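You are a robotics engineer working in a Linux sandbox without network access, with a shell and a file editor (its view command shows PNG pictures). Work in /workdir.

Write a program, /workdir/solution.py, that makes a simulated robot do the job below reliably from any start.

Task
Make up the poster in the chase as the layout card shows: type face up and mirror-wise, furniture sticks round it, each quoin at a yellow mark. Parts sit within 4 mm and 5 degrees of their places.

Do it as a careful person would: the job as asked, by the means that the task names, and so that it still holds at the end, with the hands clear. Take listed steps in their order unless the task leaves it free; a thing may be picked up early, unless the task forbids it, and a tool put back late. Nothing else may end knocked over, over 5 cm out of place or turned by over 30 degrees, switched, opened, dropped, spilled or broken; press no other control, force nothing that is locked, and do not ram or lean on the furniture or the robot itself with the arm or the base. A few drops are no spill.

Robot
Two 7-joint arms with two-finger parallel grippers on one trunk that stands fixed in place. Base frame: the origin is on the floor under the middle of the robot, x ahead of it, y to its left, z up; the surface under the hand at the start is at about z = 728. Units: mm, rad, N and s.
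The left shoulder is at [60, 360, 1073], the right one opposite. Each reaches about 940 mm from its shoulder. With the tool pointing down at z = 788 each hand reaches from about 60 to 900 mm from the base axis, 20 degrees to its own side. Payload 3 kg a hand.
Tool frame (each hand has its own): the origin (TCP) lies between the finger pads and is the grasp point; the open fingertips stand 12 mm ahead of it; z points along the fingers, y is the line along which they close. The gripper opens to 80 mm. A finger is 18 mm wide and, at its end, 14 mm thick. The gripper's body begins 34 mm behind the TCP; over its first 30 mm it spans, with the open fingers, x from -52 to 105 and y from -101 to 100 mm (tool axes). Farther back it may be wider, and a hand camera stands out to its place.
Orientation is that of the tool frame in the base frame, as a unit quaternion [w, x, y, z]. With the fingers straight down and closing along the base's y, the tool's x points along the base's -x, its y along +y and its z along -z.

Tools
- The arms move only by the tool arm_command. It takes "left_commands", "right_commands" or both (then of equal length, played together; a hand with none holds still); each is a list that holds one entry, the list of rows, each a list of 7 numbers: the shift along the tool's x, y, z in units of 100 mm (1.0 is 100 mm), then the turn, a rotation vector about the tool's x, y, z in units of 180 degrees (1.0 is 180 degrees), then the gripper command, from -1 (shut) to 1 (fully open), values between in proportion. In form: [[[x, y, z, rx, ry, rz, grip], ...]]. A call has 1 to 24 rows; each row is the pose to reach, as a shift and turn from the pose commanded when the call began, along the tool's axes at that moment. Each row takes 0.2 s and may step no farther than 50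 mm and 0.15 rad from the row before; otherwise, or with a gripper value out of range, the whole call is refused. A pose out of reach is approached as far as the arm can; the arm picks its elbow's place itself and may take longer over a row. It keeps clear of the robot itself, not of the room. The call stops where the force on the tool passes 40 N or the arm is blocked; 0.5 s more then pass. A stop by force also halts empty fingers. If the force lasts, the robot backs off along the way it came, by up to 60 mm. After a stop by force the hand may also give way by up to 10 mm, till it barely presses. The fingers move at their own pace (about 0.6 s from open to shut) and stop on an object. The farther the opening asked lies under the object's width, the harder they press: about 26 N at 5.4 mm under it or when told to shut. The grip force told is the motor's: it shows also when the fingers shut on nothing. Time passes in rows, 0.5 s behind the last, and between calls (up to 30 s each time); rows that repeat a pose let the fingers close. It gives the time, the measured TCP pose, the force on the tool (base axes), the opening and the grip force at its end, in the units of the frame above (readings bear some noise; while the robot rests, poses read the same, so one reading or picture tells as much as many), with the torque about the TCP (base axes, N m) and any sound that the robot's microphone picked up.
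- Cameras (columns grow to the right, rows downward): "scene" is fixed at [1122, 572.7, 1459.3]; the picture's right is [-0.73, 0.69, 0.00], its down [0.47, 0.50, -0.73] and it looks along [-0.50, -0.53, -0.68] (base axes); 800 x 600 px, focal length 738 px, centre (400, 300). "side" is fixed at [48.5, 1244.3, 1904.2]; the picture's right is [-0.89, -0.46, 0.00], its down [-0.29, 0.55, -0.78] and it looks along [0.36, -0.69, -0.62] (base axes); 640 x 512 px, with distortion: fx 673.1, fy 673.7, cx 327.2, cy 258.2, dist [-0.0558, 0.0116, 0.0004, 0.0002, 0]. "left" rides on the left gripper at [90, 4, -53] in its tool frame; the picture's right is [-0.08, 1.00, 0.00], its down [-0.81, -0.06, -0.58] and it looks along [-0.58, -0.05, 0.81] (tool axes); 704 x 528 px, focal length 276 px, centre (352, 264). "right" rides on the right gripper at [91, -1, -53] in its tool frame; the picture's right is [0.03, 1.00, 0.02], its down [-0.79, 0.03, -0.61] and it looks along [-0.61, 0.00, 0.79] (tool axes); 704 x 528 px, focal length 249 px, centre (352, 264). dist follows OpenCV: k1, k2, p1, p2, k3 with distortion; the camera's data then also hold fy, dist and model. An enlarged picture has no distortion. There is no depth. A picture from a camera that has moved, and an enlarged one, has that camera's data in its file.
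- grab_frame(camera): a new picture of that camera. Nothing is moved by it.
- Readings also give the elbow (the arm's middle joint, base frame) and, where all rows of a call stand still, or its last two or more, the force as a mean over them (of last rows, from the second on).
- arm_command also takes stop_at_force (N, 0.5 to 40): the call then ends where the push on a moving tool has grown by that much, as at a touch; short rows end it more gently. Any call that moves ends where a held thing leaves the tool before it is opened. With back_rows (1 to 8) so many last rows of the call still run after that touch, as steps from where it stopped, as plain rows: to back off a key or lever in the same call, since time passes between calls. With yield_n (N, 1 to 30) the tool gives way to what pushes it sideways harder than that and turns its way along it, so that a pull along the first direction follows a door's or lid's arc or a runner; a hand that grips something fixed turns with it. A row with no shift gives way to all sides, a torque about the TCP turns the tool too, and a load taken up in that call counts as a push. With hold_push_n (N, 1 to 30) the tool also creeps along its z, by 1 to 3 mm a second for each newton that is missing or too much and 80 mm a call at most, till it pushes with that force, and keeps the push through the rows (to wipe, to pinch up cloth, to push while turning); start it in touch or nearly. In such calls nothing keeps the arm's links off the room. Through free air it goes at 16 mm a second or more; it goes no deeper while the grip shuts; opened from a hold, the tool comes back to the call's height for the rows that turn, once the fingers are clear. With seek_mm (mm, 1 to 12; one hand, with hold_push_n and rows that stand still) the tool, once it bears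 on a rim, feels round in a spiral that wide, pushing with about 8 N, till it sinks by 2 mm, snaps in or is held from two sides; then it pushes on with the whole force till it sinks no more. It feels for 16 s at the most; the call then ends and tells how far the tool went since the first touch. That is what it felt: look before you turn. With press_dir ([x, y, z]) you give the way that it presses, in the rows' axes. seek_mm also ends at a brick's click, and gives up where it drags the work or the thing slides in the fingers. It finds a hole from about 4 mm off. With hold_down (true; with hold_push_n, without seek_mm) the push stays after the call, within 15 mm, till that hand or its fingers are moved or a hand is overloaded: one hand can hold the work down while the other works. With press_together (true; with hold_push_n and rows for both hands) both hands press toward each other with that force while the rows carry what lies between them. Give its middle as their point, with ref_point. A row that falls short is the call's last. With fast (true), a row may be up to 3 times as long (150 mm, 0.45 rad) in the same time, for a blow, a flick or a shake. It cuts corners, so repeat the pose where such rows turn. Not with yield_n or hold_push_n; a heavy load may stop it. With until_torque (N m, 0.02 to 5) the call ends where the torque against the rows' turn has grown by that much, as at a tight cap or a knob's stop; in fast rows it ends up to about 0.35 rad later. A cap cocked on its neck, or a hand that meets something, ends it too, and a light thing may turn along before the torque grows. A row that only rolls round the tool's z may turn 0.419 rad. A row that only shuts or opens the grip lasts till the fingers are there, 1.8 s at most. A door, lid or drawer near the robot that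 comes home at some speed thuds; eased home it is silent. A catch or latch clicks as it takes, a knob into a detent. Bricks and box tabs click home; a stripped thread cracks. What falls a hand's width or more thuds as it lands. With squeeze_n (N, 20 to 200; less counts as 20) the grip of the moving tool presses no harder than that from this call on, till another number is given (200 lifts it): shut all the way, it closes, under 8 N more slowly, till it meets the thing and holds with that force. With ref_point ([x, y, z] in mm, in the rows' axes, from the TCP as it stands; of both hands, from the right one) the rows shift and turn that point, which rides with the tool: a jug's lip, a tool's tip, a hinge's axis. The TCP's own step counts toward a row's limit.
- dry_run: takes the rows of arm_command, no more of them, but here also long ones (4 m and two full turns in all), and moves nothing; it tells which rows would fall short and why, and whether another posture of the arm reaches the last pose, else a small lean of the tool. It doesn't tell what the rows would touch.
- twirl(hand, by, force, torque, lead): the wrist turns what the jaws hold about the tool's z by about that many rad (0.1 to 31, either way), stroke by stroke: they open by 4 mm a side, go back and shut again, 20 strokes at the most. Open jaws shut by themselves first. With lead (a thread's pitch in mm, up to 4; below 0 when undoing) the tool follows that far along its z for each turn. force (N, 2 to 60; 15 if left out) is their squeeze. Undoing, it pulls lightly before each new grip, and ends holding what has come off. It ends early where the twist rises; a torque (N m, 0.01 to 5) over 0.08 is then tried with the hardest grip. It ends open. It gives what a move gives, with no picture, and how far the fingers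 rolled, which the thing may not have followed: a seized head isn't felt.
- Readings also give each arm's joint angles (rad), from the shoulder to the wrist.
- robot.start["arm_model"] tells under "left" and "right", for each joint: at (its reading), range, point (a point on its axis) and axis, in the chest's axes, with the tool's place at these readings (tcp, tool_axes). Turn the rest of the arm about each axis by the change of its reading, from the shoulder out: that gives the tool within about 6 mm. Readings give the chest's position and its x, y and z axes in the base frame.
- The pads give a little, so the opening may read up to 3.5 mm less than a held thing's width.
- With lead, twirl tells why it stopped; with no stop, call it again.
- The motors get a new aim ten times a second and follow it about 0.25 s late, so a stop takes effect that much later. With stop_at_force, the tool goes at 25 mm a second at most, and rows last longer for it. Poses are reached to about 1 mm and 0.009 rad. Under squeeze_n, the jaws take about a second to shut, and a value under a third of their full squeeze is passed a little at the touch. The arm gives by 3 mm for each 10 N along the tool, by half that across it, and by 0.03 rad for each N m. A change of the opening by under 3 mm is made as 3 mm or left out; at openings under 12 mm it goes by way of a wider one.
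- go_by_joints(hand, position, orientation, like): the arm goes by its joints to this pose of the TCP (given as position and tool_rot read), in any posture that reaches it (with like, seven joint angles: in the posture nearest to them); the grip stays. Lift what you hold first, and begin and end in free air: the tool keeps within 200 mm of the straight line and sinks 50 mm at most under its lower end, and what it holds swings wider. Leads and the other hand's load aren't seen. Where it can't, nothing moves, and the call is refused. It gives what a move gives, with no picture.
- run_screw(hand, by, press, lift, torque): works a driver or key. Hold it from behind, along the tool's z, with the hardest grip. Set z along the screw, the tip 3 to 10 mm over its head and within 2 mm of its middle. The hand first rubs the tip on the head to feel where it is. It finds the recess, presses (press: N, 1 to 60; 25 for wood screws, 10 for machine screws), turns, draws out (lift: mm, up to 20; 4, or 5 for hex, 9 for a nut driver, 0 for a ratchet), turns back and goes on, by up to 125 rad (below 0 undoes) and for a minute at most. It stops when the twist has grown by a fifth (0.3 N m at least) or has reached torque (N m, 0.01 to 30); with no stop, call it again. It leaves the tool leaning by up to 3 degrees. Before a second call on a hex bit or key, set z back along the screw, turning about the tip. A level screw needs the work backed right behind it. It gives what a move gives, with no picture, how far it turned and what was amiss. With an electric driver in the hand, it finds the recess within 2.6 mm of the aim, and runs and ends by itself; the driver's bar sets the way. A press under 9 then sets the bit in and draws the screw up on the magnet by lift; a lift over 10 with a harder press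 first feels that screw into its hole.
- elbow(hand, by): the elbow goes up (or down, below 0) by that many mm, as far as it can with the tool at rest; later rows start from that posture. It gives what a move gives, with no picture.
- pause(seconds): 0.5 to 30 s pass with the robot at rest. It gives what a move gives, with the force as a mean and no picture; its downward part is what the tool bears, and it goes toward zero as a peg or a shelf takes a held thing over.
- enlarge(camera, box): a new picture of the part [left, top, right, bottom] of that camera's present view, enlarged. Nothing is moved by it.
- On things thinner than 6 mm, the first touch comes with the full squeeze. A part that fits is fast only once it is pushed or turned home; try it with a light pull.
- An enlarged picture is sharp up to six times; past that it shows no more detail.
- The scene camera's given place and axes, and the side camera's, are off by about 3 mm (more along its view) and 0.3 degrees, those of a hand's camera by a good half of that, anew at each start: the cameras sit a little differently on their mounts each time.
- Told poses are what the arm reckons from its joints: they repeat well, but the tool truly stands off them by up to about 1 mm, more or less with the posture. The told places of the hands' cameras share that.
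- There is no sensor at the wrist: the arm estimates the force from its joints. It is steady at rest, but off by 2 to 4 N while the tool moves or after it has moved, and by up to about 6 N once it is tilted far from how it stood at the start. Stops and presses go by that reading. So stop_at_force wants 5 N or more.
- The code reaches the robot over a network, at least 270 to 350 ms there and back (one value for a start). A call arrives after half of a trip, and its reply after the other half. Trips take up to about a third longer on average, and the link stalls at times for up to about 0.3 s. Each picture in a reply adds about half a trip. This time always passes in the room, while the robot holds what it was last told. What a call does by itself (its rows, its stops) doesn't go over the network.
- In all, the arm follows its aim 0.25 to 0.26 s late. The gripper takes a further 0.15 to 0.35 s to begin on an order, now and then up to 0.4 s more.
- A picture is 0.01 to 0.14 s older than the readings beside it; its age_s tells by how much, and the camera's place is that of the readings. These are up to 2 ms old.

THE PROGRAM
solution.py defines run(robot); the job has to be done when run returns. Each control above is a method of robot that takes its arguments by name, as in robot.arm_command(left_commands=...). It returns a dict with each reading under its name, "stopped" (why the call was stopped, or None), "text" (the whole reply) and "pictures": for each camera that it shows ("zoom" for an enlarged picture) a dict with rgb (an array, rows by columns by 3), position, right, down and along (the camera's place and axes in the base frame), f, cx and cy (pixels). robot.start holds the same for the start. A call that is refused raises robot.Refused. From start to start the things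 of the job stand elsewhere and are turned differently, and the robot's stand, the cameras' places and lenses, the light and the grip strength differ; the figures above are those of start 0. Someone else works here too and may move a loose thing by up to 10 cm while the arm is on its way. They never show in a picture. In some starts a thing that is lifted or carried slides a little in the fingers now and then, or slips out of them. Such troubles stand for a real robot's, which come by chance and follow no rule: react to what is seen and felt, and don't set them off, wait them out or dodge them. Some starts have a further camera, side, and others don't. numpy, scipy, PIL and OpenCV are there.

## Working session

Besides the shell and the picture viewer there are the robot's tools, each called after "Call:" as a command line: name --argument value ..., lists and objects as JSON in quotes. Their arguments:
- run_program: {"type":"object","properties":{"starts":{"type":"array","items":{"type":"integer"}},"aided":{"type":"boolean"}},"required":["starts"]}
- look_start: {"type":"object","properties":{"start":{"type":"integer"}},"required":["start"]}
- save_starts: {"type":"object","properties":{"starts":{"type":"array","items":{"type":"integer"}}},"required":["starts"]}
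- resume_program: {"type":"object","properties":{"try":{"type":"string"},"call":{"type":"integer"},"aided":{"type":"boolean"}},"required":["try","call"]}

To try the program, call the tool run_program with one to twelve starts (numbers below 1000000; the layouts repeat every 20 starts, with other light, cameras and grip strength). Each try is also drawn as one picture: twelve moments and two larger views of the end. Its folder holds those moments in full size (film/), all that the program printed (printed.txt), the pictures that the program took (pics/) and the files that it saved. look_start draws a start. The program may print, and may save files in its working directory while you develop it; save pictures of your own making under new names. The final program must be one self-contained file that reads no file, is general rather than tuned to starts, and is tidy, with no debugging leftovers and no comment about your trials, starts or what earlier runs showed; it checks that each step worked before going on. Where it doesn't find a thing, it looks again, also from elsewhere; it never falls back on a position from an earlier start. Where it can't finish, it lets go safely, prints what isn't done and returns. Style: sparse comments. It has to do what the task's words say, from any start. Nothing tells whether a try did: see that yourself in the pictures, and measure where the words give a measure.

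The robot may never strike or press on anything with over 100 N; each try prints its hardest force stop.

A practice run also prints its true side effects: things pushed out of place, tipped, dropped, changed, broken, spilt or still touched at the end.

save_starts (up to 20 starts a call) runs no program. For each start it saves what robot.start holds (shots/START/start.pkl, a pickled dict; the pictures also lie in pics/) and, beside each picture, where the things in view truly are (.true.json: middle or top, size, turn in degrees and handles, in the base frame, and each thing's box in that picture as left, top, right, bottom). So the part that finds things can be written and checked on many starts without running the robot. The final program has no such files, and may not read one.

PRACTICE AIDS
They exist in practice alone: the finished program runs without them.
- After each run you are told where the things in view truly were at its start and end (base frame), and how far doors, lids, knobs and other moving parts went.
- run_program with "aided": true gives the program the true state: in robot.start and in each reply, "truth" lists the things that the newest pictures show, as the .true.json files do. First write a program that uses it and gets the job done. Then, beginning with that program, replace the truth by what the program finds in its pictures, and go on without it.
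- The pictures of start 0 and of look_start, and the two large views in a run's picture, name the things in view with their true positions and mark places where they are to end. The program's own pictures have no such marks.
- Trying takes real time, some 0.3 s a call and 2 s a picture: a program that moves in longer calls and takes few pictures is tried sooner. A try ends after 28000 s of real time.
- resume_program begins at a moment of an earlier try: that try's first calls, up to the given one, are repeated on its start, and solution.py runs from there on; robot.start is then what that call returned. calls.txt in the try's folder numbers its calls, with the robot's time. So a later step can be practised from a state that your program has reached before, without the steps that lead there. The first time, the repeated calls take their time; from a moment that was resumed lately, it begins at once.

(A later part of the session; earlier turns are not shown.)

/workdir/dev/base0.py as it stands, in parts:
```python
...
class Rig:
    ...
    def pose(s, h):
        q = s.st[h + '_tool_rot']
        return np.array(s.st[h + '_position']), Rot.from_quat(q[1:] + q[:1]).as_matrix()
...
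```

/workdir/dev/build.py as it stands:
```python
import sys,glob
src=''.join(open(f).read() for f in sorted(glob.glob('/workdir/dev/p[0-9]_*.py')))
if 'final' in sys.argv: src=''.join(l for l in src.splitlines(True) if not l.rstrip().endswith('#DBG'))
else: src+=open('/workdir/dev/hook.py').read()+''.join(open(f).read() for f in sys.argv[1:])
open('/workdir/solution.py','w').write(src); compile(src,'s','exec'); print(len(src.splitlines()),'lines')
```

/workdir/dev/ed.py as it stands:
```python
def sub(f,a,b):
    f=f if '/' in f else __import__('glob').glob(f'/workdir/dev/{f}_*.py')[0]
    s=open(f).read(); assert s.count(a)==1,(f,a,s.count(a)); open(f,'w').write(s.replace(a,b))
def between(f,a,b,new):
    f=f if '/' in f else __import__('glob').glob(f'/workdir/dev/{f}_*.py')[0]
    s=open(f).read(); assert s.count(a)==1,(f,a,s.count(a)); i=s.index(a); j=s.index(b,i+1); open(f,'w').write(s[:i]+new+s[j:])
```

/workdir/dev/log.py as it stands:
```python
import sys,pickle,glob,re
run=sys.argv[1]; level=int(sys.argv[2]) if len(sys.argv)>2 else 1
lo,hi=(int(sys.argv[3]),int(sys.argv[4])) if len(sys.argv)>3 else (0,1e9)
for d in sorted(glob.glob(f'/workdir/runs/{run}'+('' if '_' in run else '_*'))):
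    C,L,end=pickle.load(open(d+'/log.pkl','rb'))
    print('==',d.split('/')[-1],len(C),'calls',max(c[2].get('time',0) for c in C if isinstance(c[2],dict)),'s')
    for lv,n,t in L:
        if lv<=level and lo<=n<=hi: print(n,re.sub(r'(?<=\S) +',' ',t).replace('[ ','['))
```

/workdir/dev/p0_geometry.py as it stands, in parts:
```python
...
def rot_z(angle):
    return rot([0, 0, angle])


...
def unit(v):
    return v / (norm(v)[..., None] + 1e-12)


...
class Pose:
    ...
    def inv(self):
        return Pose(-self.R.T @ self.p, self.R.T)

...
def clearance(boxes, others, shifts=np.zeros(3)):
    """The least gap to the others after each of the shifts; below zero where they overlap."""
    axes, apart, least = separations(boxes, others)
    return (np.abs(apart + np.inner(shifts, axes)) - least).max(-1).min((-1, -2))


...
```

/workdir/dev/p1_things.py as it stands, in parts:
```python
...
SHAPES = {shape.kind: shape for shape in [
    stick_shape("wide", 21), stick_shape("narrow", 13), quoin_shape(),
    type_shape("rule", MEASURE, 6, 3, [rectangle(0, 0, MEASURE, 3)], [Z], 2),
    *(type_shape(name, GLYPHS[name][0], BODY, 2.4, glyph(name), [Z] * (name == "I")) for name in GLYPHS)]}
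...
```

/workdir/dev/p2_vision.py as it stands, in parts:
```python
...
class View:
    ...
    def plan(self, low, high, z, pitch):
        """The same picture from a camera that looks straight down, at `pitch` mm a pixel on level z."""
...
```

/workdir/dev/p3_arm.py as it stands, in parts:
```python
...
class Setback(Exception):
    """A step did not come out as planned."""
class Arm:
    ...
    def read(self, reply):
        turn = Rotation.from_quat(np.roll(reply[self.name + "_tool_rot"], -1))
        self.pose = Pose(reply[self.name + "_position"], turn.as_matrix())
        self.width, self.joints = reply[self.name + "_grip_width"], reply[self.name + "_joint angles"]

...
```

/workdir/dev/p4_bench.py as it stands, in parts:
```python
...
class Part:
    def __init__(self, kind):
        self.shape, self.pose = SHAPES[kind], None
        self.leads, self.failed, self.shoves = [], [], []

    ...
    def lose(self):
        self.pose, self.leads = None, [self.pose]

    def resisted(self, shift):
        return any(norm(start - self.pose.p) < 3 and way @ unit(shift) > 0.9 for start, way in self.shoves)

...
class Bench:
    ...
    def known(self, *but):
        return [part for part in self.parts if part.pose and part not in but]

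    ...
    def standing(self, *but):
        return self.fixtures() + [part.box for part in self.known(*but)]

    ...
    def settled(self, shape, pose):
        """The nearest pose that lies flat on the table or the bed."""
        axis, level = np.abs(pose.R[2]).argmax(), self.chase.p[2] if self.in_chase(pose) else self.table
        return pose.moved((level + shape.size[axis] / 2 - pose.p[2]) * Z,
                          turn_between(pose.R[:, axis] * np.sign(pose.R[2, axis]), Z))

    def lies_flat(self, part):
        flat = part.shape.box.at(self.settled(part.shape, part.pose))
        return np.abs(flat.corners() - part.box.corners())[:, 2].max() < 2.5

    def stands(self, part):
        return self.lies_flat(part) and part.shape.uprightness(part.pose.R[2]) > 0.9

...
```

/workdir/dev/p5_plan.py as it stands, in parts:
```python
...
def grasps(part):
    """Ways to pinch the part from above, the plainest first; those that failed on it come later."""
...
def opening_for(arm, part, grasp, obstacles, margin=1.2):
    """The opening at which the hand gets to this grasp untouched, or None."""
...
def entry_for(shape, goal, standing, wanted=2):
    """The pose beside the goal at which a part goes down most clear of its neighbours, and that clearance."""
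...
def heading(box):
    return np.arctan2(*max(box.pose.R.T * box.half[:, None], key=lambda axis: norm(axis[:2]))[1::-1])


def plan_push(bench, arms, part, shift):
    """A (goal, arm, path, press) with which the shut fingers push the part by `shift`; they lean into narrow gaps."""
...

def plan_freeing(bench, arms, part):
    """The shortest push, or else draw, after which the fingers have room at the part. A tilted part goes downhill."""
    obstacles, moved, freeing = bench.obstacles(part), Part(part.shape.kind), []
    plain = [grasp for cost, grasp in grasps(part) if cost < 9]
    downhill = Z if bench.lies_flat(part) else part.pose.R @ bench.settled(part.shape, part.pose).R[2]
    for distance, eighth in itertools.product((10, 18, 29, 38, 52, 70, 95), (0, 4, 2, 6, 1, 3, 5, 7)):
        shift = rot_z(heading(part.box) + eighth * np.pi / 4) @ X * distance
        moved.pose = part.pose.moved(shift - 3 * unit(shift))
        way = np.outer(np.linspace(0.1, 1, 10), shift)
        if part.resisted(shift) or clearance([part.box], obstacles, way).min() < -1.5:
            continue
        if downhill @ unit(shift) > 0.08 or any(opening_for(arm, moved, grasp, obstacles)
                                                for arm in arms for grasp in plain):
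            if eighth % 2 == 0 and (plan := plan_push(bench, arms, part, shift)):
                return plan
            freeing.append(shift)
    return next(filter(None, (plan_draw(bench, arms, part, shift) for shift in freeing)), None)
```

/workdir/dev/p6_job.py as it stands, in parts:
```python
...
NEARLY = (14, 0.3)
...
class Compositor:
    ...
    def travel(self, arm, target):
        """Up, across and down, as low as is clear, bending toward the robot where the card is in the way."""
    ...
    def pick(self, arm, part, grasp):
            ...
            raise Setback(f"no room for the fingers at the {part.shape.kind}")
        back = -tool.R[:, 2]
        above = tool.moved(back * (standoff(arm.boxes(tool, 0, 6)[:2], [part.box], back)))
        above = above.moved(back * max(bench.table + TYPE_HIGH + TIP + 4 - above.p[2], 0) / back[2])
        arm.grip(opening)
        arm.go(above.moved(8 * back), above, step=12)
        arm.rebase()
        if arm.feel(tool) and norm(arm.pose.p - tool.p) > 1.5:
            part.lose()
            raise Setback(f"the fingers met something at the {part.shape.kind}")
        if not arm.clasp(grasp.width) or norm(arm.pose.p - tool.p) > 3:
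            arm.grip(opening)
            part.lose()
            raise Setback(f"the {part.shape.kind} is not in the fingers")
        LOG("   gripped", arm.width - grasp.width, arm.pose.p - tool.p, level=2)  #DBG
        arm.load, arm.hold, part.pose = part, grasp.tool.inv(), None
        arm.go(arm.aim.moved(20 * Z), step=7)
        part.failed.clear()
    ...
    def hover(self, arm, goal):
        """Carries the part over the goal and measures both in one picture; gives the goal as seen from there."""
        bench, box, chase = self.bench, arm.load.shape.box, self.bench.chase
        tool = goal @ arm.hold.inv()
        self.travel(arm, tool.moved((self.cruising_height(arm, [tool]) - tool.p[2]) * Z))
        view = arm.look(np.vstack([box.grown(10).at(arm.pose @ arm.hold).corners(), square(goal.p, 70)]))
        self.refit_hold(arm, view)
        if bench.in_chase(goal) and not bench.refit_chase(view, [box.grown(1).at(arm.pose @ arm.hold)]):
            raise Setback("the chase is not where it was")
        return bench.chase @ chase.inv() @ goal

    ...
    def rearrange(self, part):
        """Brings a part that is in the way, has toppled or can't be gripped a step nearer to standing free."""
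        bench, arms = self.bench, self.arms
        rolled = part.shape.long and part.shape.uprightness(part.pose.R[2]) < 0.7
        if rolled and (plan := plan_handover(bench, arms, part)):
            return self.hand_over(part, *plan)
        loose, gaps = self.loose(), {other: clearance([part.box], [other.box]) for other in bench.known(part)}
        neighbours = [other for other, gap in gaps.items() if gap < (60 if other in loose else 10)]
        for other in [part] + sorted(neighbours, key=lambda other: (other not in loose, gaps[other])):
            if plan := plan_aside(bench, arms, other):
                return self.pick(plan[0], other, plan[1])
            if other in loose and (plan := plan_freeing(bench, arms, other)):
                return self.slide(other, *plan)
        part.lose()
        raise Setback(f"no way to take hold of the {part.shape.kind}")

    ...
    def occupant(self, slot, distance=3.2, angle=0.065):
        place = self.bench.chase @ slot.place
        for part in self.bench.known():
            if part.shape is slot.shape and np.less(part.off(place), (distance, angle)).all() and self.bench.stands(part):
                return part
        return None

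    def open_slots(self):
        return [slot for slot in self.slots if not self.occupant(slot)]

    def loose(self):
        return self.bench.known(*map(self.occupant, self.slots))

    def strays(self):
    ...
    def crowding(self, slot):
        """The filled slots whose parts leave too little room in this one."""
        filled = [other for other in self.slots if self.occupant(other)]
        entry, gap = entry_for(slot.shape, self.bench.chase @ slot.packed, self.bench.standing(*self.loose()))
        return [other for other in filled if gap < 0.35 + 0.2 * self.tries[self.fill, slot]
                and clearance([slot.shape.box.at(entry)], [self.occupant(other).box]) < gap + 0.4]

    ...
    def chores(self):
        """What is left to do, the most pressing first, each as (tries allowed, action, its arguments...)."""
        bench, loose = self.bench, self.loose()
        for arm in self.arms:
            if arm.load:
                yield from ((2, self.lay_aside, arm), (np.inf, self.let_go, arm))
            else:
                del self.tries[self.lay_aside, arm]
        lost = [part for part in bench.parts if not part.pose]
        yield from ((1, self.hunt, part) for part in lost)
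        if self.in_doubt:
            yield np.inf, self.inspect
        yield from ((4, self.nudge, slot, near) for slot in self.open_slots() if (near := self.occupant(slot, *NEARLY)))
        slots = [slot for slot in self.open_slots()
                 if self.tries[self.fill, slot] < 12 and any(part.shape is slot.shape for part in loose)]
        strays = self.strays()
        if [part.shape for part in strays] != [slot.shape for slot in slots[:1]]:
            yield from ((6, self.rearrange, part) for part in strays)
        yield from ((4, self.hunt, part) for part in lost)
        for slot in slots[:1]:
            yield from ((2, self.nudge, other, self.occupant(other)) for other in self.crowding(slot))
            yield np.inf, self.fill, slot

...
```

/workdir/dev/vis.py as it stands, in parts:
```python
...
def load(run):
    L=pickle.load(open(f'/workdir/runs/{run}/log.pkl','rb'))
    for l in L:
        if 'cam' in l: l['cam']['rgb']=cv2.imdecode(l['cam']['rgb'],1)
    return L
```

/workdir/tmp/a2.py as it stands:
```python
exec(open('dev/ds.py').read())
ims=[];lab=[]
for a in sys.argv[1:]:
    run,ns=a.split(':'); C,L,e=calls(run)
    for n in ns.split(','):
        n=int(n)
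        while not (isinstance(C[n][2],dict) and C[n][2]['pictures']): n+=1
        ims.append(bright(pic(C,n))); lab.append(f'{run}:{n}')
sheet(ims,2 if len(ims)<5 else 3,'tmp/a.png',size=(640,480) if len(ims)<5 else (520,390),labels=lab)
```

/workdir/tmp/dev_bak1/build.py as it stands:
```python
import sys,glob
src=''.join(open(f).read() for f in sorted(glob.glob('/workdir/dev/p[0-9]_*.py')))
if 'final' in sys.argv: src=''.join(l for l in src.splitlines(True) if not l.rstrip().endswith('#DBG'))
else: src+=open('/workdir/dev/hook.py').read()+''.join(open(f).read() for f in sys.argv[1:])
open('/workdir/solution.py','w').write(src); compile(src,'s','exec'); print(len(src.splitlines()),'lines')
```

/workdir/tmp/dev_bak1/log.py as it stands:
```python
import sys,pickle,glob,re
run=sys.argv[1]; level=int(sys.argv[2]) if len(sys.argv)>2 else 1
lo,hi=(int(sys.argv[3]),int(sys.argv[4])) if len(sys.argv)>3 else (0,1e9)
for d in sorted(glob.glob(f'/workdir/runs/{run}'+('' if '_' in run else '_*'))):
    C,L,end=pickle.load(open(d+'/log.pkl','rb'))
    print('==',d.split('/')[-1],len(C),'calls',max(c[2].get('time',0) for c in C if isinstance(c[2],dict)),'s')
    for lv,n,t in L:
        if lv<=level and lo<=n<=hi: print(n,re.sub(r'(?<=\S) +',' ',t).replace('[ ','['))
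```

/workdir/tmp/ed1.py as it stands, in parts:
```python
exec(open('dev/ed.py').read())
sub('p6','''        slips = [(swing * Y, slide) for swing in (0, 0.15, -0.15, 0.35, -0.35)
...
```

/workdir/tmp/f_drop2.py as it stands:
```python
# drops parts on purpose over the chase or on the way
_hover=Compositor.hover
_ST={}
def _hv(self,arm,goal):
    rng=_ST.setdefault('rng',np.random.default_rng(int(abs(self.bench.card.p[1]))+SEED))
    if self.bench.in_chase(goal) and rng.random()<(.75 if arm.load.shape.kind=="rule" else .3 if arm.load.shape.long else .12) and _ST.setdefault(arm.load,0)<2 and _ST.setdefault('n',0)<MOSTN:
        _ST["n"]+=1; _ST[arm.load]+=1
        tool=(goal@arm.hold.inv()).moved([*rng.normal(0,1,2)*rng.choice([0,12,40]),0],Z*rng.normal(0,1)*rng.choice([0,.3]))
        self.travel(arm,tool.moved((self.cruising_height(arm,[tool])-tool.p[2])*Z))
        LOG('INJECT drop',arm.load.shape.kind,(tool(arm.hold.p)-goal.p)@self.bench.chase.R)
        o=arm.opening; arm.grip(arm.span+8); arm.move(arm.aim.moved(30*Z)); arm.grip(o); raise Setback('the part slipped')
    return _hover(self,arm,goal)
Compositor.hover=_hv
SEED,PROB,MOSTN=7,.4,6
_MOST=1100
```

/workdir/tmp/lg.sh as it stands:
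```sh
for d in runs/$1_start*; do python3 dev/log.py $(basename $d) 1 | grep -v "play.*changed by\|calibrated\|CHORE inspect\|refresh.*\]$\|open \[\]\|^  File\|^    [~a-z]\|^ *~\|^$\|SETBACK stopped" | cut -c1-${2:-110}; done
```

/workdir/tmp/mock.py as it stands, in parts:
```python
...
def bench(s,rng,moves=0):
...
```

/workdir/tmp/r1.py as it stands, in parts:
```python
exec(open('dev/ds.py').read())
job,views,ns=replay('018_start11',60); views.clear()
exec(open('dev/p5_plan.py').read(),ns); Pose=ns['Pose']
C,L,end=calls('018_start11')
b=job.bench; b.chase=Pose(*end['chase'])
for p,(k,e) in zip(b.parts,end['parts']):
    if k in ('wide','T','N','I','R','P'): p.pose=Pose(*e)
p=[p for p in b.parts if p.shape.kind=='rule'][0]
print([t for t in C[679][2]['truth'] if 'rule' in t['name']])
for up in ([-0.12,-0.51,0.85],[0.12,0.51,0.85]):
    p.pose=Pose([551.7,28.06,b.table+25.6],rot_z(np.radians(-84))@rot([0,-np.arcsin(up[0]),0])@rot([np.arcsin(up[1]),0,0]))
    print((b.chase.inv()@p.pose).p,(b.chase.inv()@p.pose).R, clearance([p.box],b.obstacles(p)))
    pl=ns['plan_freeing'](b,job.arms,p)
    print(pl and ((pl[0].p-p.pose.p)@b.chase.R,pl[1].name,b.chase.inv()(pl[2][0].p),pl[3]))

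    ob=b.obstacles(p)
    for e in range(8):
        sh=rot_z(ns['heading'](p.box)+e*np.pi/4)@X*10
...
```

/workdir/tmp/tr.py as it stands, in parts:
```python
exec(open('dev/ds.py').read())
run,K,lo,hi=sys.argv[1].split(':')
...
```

```bash
cd /workdir && bash tmp/lg.sh 019 | awk '/== 019_start41/,/== 019_start53/' | grep -v "the part slipped" | cut -c1-130
```

```text
== 019_start41 512 calls 1150.0 s
52 INJECT drop wide [-0. -0. 0.]
55 CHORE hunt ['wide'] 1
61    found 1 ('0.87', array([577.69, 65.79, 16.94]), array([0., -1., -0.]))
67 CHORE fill ['left stick'] 2
81    handover [-0.54 0.08 0.72]
88 CHORE lay_aside ['right'] 1
88    aside wide [0. 0. -1.] [420. 20. 744.28]
97 CHORE fill ['left stick'] 3
334 INJECT drop S [13.5 11.71 -0.04]
337 CHORE hunt ['S'] 1
344    found 1 ('0.83', array([557.62, -64.49, 29. ]), array([0.01, 0.72, 0.7 ]))
350 CHORE fill ['sort S'] 2
396 INJECT drop narrow [-20.06 9.52 0.02]
399 CHORE hunt ['narrow'] 1
405    found 1 ('0.92', array([583.6 , -54.58, 38.31]), array([0.01, 0.01, -1. ]))
411 CHORE fill ['right stick'] 2
421 INJECT drop narrow [10.23 -0.96 -0.01]
424 CHORE hunt ['narrow'] 1
430    found 1 ('0.93', array([572.21, -88.79, 14.93]), array([-0., -0., -1.]))
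436 CHORE nudge ['right stick', 'narrow'] 1
439    slide narrow [0.07 16.83 -0.03] press 3.2 short -0.4 [0. -0. 0.]
440    play right None [0.78 -2.33 3.33] [-0.01 -0. -0. ]
441    play right None [-0.8 2.4 -3.8] [0. 0. 0.]
443    refresh narrow [0.22 0.59] 0.62 None
443 CHORE hunt ['narrow'] 1
449    found 1 ('0.92', array([572.79, -78.55, 15.43]), array([-0., 0., -1.]))
455 CHORE nudge ['right stick', 'narrow'] 2
459    slide narrow [0.33 7.54 -0.01] press 0 short 0.1 [0.7 -0.03 0. ]
== 019_start44 434 calls 991.5 s
189 INJECT drop rule [47.61 25.58 0.1 ]
192 CHORE hunt ['rule'] 1
198    found 1 ('0.86', array([628.65, -2.04, 40.96]), array([0. , -0.01, 1. ]))
204 CHORE fill ['rule'] 2
212 INJECT drop rule [43.52 100.68 0.12]
215 CHORE hunt ['rule'] 1
221    found 1 None
227 CHORE hunt ['rule'] 2
233    found 1 ('0.89', array([696.73, 28.95, 11.29]), array([0., -0., 1.]))
233 CHORE fill ['rule'] 3
393 INJECT drop quoin [0. 0. 0.]
396 CHORE hunt ['quoin'] 1
403    found 1 ('0.95', array([524.71, 4.73, 13.73]), array([-0., -0., 1.]))
== 019_start47 631 calls 1441.6 s
53    hold 0.92 54 [-0. -0.01 2.76] [0.03 0.04 0.15]
69 INJECT drop wide [-0.01 0. 0. ]
72 CHORE hunt ['wide'] 1
78    found 1 ('1.01', array([618.71, -25.09, 15.11]), array([-0., 0., -1.]))
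84 CHORE fill ['head stick'] 2
189    play left the held thing left the tool; the commanded [0.04 0.26 -0.08] [0. 0. 0.]
190 CHORE hunt ['P'] 1
196    found 1 ('0.98', array([541.66, 379.96, 12.36]), array([0., 0., 1.]))
202 CHORE fill ['sort P'] 2
210 INJECT drop P [-9.06 16.33 -0. ]
213 CHORE hunt ['P'] 1
219    found 1 ('0.85', array([634.91, -101.45, 29.17]), array([-0.32, 0.4 , -0.86]))
225 CHORE fill ['sort P'] 3
233 CHORE lay_aside ['right'] 1
233    aside P [-0.96 0. -0.3 ] [680. -200. 753.28]
242 CHORE fill ['sort P'] 4
249 CHORE lay_aside ['right'] 1
249    aside P [-0.3 0. 0.96] [680. -200. 751.07]
258 CHORE fill ['sort P'] 5
284 INJECT drop rule [48.2 -81.34 0.03]
287 CHORE hunt ['rule'] 1
293    found 1 ('0.87', array([522.82, -71.99, 34.51]), array([0. , -0.02, 1. ]))
299 CHORE fill ['rule'] 2
307 INJECT drop rule [16.86 -2.3 -0.01]
310 CHORE hunt ['rule'] 1
316    found 1 ('0.77', array([572.56, -46.28, 9.49]), array([0., 1., 0.]))
322 CHORE fill ['rule'] 3
332    hold 0.90 54 [3.82 0.16 -0.79] [-0.03 4.47 0.45]
336    handover [0.78 1.46 -0.34]
343 unwind left [-2.225, -0.429, 1.909, 2.033, 0.48, 1.016, -0.562]
344 CHORE lay_aside ['right'] 1
344    aside rule [0. 0. 1.] [480. 200. 747.16]
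353 CHORE fill ['rule'] 4
481 INJECT drop narrow [3.77 -5.91 0.01]
484 CHORE hunt ['narrow'] 1
490    found 1 ('0.86', array([541.18, -25.79, 35.39]), array([0.06, 0.18, -0.98]))
496 CHORE fill ['foot stick'] 2
558    play left the held thing left the tool; the commanded [-124.39 176.7 5.04] [0.01 0. 0.81]
559 CHORE hunt ['quoin'] 1
583    found 4 ('0.74', array([474.12, 82.75, 10.02]), array([-0.02, -0.94, 0.34]))
589 CHORE fill ['right quoin'] 2
597 CHORE lay_aside ['left'] 1
597    aside quoin [0. -0.3 0.96] [420. 40. 745.66]
606 CHORE fill ['right quoin'] 3
== 019_start53 999 calls 2628.7 s
```

```bash
cd /workdir && cp -r dev tmp/dev_019 && python3 - <<'E'
exec(open('dev/ed.py').read())
s=open('dev/p5_plan.py').read(); i=s.index('def plan_freeing')
open('dev/p5_plan.py','w').write(s[:i]+'''def plan_freeing(bench, arms, part):
    """The shortest push, or else draw, that gives the fingers room at the part; or a push off what it leans on."""
    obstacles, moved, options = bench.obstacles(part), Part(part.shape.kind), []
    plain = [grasp for cost, grasp in grasps(part) if cost < 9]
    downhill = Z if bench.lies_flat(part) else part.pose.R @ bench.settled(part.shape, part.pose).R[2]
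    for distance, eighth in itertools.product((10, 18, 29, 38, 52, 70, 95), (0, 4, 2, 6, 1, 3, 5, 7)):
        shift = rot_z(heading(part.box) + eighth * np.pi / 4) @ X * distance
        way = np.outer(np.linspace(0.1, 1, 10), shift + max(-downhill @ shift, 0) * Z)
        moved.pose = part.pose.moved(way[-1] - 3 * unit(shift))
        if part.resisted(shift) or clearance([part.box], obstacles, way).min() < -1.5:
            continue
        if any(opening_for(arm, moved, grasp, obstacles) for arm in arms for grasp in plain):
            if eighth % 2 == 0 and (plan := plan_push(bench, arms, part, shift)):
                return plan
            options.append((0, plan_draw, shift))
        elif eighth % 2 == 0 and downhill @ unit(shift) > 0.08:
            options.append((1, plan_push, shift))
    plans = (plan(bench, arms, part, shift) for _, plan, shift in sorted(options, key=lambda option: option[0]))
    return next(filter(None, plans), None)


''')
sub('p6',"            if other in loose and (plan := plan_freeing(bench, arms, other)):","            if plan := plan_freeing(bench, arms, other):")
between('p6',"        yield from ((4, self.nudge, slot, near)","        yield from ((4, self.hunt",'''        slots = [slot for slot in self.open_slots()
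                 if self.tries[self.fill, slot] < 12 and any(part.shape is slot.shape for part in loose)]
        strays = self.strays()
        if [part.shape for part in strays] == [slot.shape for slot in slots[:1]]:
            strays = []
        yield from ((12, self.rearrange, part) for part in strays if not bench.stands(part))
        yield from ((4, self.nudge, slot, near) for slot in self.open_slots() if (near := self.occupant(slot, *NEARLY)))
        yield from ((6, self.rearrange, part) for part in strays)
''')
sub('p6',"gap < 0.35 + 0.2 * self.tries[self.fill, slot]","gap < min(0.35 + 0.2 * self.tries[self.fill, slot], 1.4)")
E
sed -n '/def chores/,/def attempt/p' dev/p6_job.py; python3 dev/build.py tmp/f_drop2.py; python3 tmp/r1.py | head -4
```

```text
    def chores(self):
        """What is left to do, the most pressing first, each as (tries allowed, action, its arguments...)."""
        bench, loose = self.bench, self.loose()
        for arm in self.arms:
            if arm.load:
                yield from ((2, self.lay_aside, arm), (np.inf, self.let_go, arm))
            else:
                del self.tries[self.lay_aside, arm]
        lost = [part for part in bench.parts if not part.pose]
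        yield from ((1, self.hunt, part) for part in lost)
        if self.in_doubt:
            yield np.inf, self.inspect
        slots = [slot for slot in self.open_slots()
                 if self.tries[self.fill, slot] < 12 and any(part.shape is slot.shape for part in loose)]
        strays = self.strays()
        if [part.shape for part in strays] == [slot.shape for slot in slots[:1]]:
            strays = []
        yield from ((12, self.rearrange, part) for part in strays if not bench.stands(part))
        yield from ((4, self.nudge, slot, near) for slot in self.open_slots() if (near := self.occupant(slot, *NEARLY)))
        yield from ((6, self.rearrange, part) for part in strays)
        yield from ((4, self.hunt, part) for part in lost)
        for slot in slots[:1]:
            yield from ((2, self.nudge, other, self.occupant(other)) for other in self.crowding(slot))
            yield np.inf, self.fill, slot

    def attempt(self, action, *arguments):
1739 lines
[{'name': 'thick brass rule', 'centre': [552.0, 28.0, 746.0], 'size': [139.0, 6.0, 23.0], 'yaw': -84.0, 'tilt': 33, 'foot_top_z': [726.0, 766.0]}]
[86.67 74.11 19.85] [[ 0.99 -0.    0.14]
 [-0.07  0.86  0.5 ]
 [-0.12 -0.51  0.85]] -0.8047529568820302
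```

Call:
run_program --starts '[53]' --aided true

```text
start 53: the program ran to its end; ended at 2792 s after 949 calls; force stops 0; side effects: none; picture: runs/020_start53/film.png
truly, at the start (base frame, mm): wide furniture stick middle [733.0, -202.0, 733.0], turned -84.0 degrees; wide furniture stick middle [553.0, -229.0, 733.0], turned -95.0 degrees; poster letter t middle [797.0, 164.0, 737.0], turned -46.0 degrees; poster letter n middle [708.0, 430.0, 737.0], turned -83.0 degrees; poster letter i middle [812.0, 253.0, 737.0], turned 1.0 degrees; poster letter r middle [509.0, -333.0, 737.0], turned 83.0 degrees; poster letter p middle [669.0, 319.0, 737.0], turned 136.0 degrees; star ornament middle [504.0, 298.0, 737.0], turned -61.0 degrees; poster letter e middle [603.0, 204.0, 737.0], turned 78.0 degrees; poster letter l middle [576.0, 339.0, 737.0], turned 101.0 degrees; poster letter a middle [725.0, 276.0, 737.0], turned 150.0 degrees; poster letter s middle [509.0, 116.0, 737.0], turned 105.0 degrees; thick brass rule middle [474.0, -176.0, 737.0], turned -75.0 degrees; narrow furniture stick middle [686.0, -253.0, 733.0], turned -92.0 degrees; narrow furniture stick middle [610.0, -189.0, 733.0], turned -97.0 degrees; poster quoin middle [474.0, -29.0, 734.0], turned -101.0 degrees
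truly, at the end (base frame, mm): wide furniture stick middle [740.0, 64.0, 739.0], turned -74.0 degrees; wide furniture stick middle [660.0, 125.0, 739.0], turned -164.0 degrees; poster letter t middle [694.0, 109.0, 743.0], turned -74.0 degrees; poster letter n middle [702.0, 79.0, 743.0], turned -74.0 degrees; poster letter i middle [709.0, 56.0, 743.0], turned -74.0 degrees; poster letter r middle [716.0, 33.0, 743.0], turned -74.0 degrees; poster letter p middle [725.0, 4.0, 743.0], turned -74.0 degrees; star ornament middle [647.0, 98.0, 743.0], turned -74.0 degrees; poster letter e middle [654.0, 73.0, 743.0], turned -74.0 degrees; poster letter l middle [662.0, 48.0, 743.0], turned -74.0 degrees; poster letter a middle [670.0, 20.0, 743.0], turned -74.0 degrees; poster letter s middle [679.0, -12.0, 743.0], turned -74.0 degrees; thick brass rule middle [686.0, 49.0, 743.0], turned -74.0 degrees; narrow furniture stick middle [686.0, -253.0, 733.0], turned -92.0 degrees; narrow furniture stick middle [629.0, 26.0, 738.0], turned -74.0 degrees; poster quoin middle [474.0, -29.0, 734.0], turned -101.0 degrees
Not done: foot stick, right stick, foot quoin, right quoin
```

```bash
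cd /workdir && bash tmp/lg.sh 020 | sed -n '20,75p' | cut -c1-140; python3 dev/log.py 020_start53 2 385 470 | grep -v chase | cut -c1-150 | head -70
```

```text
231    aside R [0. 0.3 0.96] [540. -60. 742.33]
240 CHORE fill ['sort R'] 4
288 INJECT drop rule [-8.84 -15.26 -0.02]
291 SETBACK the part slipped
291 CHORE hunt ['rule'] 1
297    found 1 ('0.87', array([667.56, 54.33, 26.57]), array([-0.12, 0.01, 0.99]))
303 CHORE fill ['rule'] 2
312 INJECT drop rule [16.22 -5.19 0. ]
315 SETBACK the part slipped
315 CHORE hunt ['rule'] 1
321    found 1 ('0.72', array([668.52, 15.79, 8.93]), array([-0., -1., 0.]))
327 CHORE fill ['rule'] 3
340    handover [-1.25 1.62 1.11]
347 CHORE lay_aside ['right'] 1
347    aside rule [0. 0. 1.] [540. -40. 736.64]
356 CHORE fill ['rule'] 4
481 INJECT drop narrow [2.67 -6.48 -0. ]
484 SETBACK the part slipped
484 CHORE hunt ['narrow'] 1
490    found 1 ('0.81', array([628.4 , 26.3 , 12.44]), array([0., -1., -0.]))
496 CHORE fill ['foot stick'] 2
499    slide S [8.24 -27.81 0. ] press 3.2 short 0.5 [0. -0. 0.]
503    refresh S [0.26 0.27] 0.36 None
503 CHORE hunt ['S'] 1
509    found 1 ('0.89', array([678.84, -10.73, 17.19]), array([-0., 0., 1.]))
515 CHORE fill ['foot stick'] 3
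515 SETBACK no way to take hold of the narrow
515 CHORE hunt ['narrow'] 1
521    found 1 ('0.83', array([628.12, 27.4 , 12.56]), array([-0., 1., -0.]))
527 CHORE fill ['foot stick'] 4
527 SETBACK no way to take hold of the narrow
527 CHORE hunt ['narrow'] 1
533    found 1 ('0.81', array([628.07, 27.48, 12.64]), array([-0., 1., -0.]))
539 CHORE fill ['foot stick'] 5
539 SETBACK no way to take hold of the narrow
539 CHORE hunt ['narrow'] 1
545    found 1 ('0.81', array([628.07, 27.47, 12.62]), array([-0., 1., -0.]))
551 CHORE fill ['foot stick'] 6
551 SETBACK no way to take hold of the narrow
551 CHORE hunt ['narrow'] 1
557    found 1 ('0.83', array([628.07, 27.46, 12.62]), array([-0., 1., -0.]))
563 CHORE fill ['foot stick'] 7
563 SETBACK no way to take hold of the narrow
563 CHORE hunt ['narrow'] 1
569    found 1 ('0.82', array([628.1 , 27.37, 12.58]), array([0., -1., -0.]))
575 CHORE fill ['foot stick'] 8
575 SETBACK no way to take hold of the narrow
575 CHORE hunt ['narrow'] 1
581    found 1 ('0.83', array([628.07, 27.44, 12.6 ]), array([0., -1., -0.]))
587 CHORE fill ['foot stick'] 9
587 SETBACK no way to take hold of the narrow
587 CHORE hunt ['narrow'] 1
593    found 1 ('0.82', array([628.11, 27.41, 12.58]), array([0., 1., 0.]))
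599 CHORE fill ['foot stick'] 10
599 SETBACK no way to take hold of the narrow
599 CHORE hunt ['narrow'] 1
== 020_start53 950 calls 2791.8 s
393    set sort star [-0.03 -1.22 -0.03] 0.005
393 CHORE fill ['sort E'] 1
393 sort E left short 0.0 [0. 0. 16.35] [603. 205. 737.]
399    gripped -1.1000000000000014 [-0.06 -0.29 -0.21]
402    hold 0.92 54 [-0.56 -0.28 -0.48] [-0.17 0.4 -0.02]
402    entry [2.25 -2.5 -0. ] gap 2.0 height 9.0
411    set sort E [0.07 -0.66 0.23] 0.000
411 CHORE fill ['sort L'] 1
411 sort L left short 0.0 [0. 0. 16.35] [575. 339. 737.]
418    gripped -1.1999999999999993 [0.15 0.44 -0.2 ]
422    hold 0.91 54 [0.1 -0.31 -0.88] [-0.23 0.04 -0.3 ]
422    entry [2.25 -2.5 -0. ] gap 2.2 height 9.6
431    set sort L [0.23 -0.61 0.28] 0.013
431 CHORE fill ['sort A'] 1
431 sort A left short 0.0 [0. 0. 16.35] [726. 276. 736.]
438    gripped -1.0 [-0.09 0.43 0.28]
442    hold 0.93 54 [-0.05 -0.02 2.46] [-0.24 -1.81 -0.36]
442    entry [2.5 -2.5 -0. ] gap 2.0 height 6.5
451    set sort A [0.74 -0.78 0.07] 0.002
451 CHORE fill ['sort S'] 1
451 sort S left short 0.0 [0. 0. 16.35] [508. 116. 737.]
458    gripped -0.8999999999999986 [-0.25 -0.17 0.65]
462    hold 0.91 54 [-0.69 -0.08 0.03] [-0.32 -0.45 0.29]
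462    entry [3. -2.5 -0. ] gap 2.2 height 8.5
```

```bash
cd /workdir && python3 tmp/tr.py 020_start53:S,narrow:497:504 left | cut -c1-220; python3 tmp/tr.py 020_start53:S,narrow:497:504 right | cut -c1-220; python3 tmp/a2.py 020_start53:503,505,507,509
```

```text
497 S [147.8  52.1  12.3] yaw -1 tilt 0 | narrow [99.  14.5  7.2] yaw -1 tilt 90
     497 arm_c [-347.8  137.5  269. ] [ 0.4 -1.9 -1. ] 79.9
     498 arm_c [-347.8  137.5  269. ] [ 0.  -2.  -2.1] 79.9
     499 arm_c [-347.7  137.6  269. ] [ 1.4 -2.4 -1.9] 79.9
500 S [158.2  52.1  17.3] yaw -1 tilt 32 | narrow [99.  14.5  7.2] yaw -1 tilt 90
     500 arm_c [-347.7  137.3  269.1] [ 1.2 -2.6 -1.9] 79.9
501 S [149.7  51.5  12.3] yaw -1 tilt 0 | narrow [99.  14.5  7.2] yaw -1 tilt 90
     501 arm_c [-347.6  137.5  269. ] [ 0.2 -1.8 -1.3] 79.9
     502 arm_c [-347.7  137.4  269. ] [ 0.2 -1.9  0.7] 79.9
497 S [147.8  52.1  12.3] yaw -1 tilt 0 | narrow [99.  14.5  7.2] yaw -1 tilt 90
     497 arm_c [147.5  51.8  71.7] [-0.3  0.4  1.4] 0.0
     498 arm_c [147.8  51.4  63.7] [0.6 0.6 1.2] 0.0
     499 arm_c [147.6  51.7  36.1] [0.1 0.4 0.3] 0.0
500 S [158.2  52.1  17.3] yaw -1 tilt 32 | narrow [99.  14.5  7.2] yaw -1 tilt 90
     500 arm_c [178.3  52.4  36. ] [2.1 0.2 9. ] 0.0
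501 S [149.7  51.5  12.3] yaw -1 tilt 0 | narrow [99.  14.5  7.2] yaw -1 tilt 90
     501 arm_c [177.8  51.3  52.6] [1.4 1.7 0.6] 0.0
     502 arm_c [178.2  51.5  87.9] [0.6 0.7 2.8] 79.6
```

View /workdir/tmp/a.png

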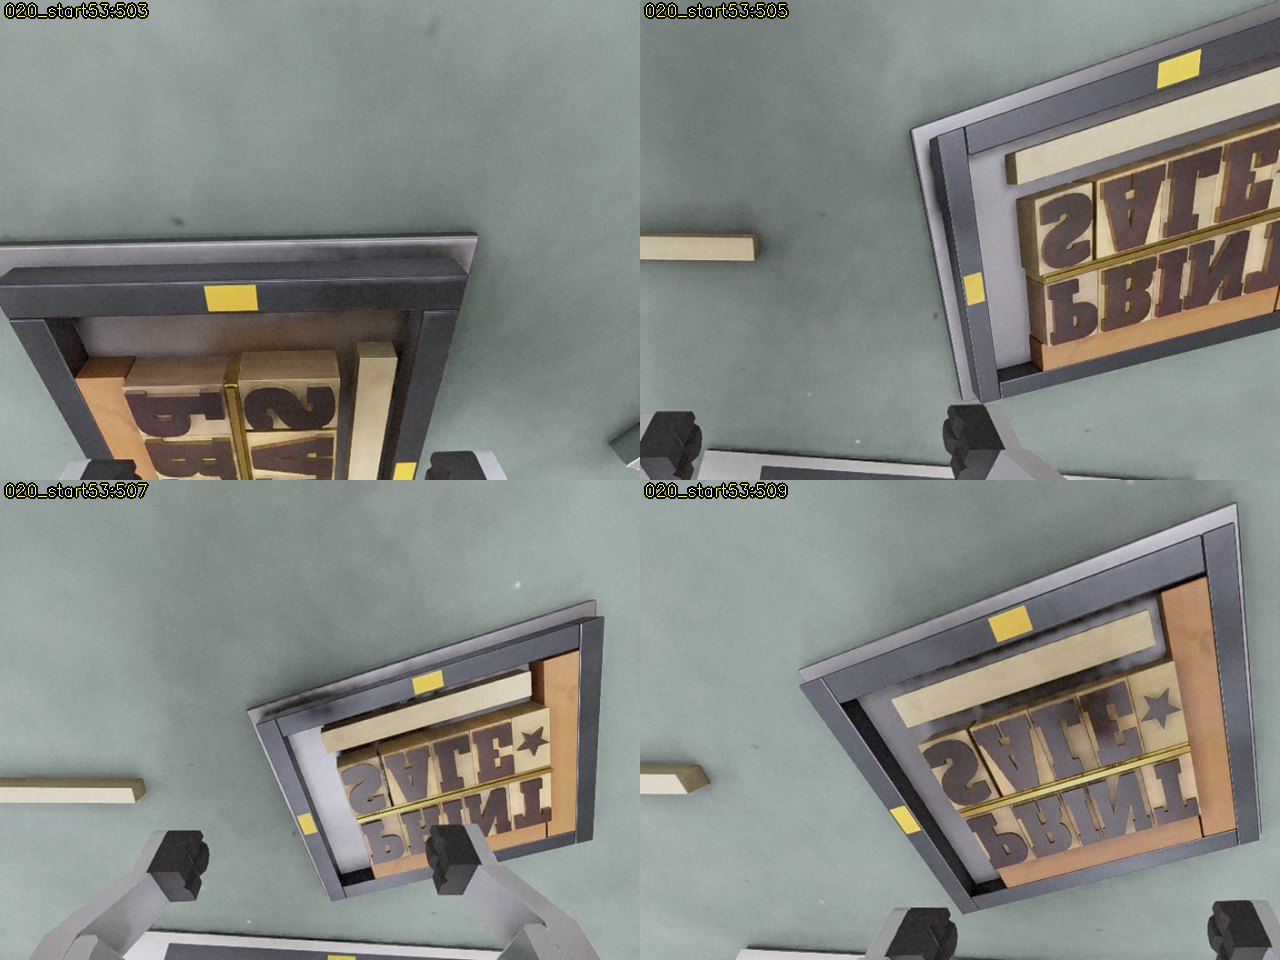

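```bash
cd /workdir && python3 - <<'E'
exec(open('dev/ed.py').read())
sub('p6',"            if plan := plan_freeing(bench, arms, other):","            if other in loose and (plan := plan_freeing(bench, arms, other)):")
sub('p6','''        part.lose()
        raise Setback(f"no way to take hold''','''        part.stuck += 1
        part.lose()
        raise Setback(f"no way to take hold''')
sub('p4',"        self.shape, self.pose = SHAPES[kind], None\n","        self.shape, self.pose, self.stuck = SHAPES[kind], None, 0\n")
sub('p6',"        return self.bench.known(*map(self.occupant, self.slots))\n","        return [part for part in self.bench.known(*map(self.occupant, self.slots)) if part.stuck < 5]\n")
sub('p6',"        tool = goal @ arm.hold.inv()\n        self.travel(arm, tool.moved((self.cruising","        tool = entry_for(arm.load.shape, goal, bench.standing())[0] @ arm.hold.inv()\n        self.travel(arm, tool.moved((self.cruising")
E
python3 dev/build.py; timeout 500 python3 tmp/mock.py 0 "range(0,20,3)" | tail -8
```

```text
1725 lines
0 26s card 13.3 
3 25s card 9.6 
6 26s card 9.4 aside wide [0. 0. 1.] [420.    80.   735.35] | CHORE fill ['head stick'] 2
9 23s card 9.3 
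12 25s card 9.0 
15 24s card 9.0 aside wide [0. 0. 1.] [ 540.   -120.    742.35] | CHORE fill ['head stick'] 2 | slide wide [14.57  3.28  0.02] press 0 short 0.0 [ 0. -0.  0
18 26s card 15.4 
```

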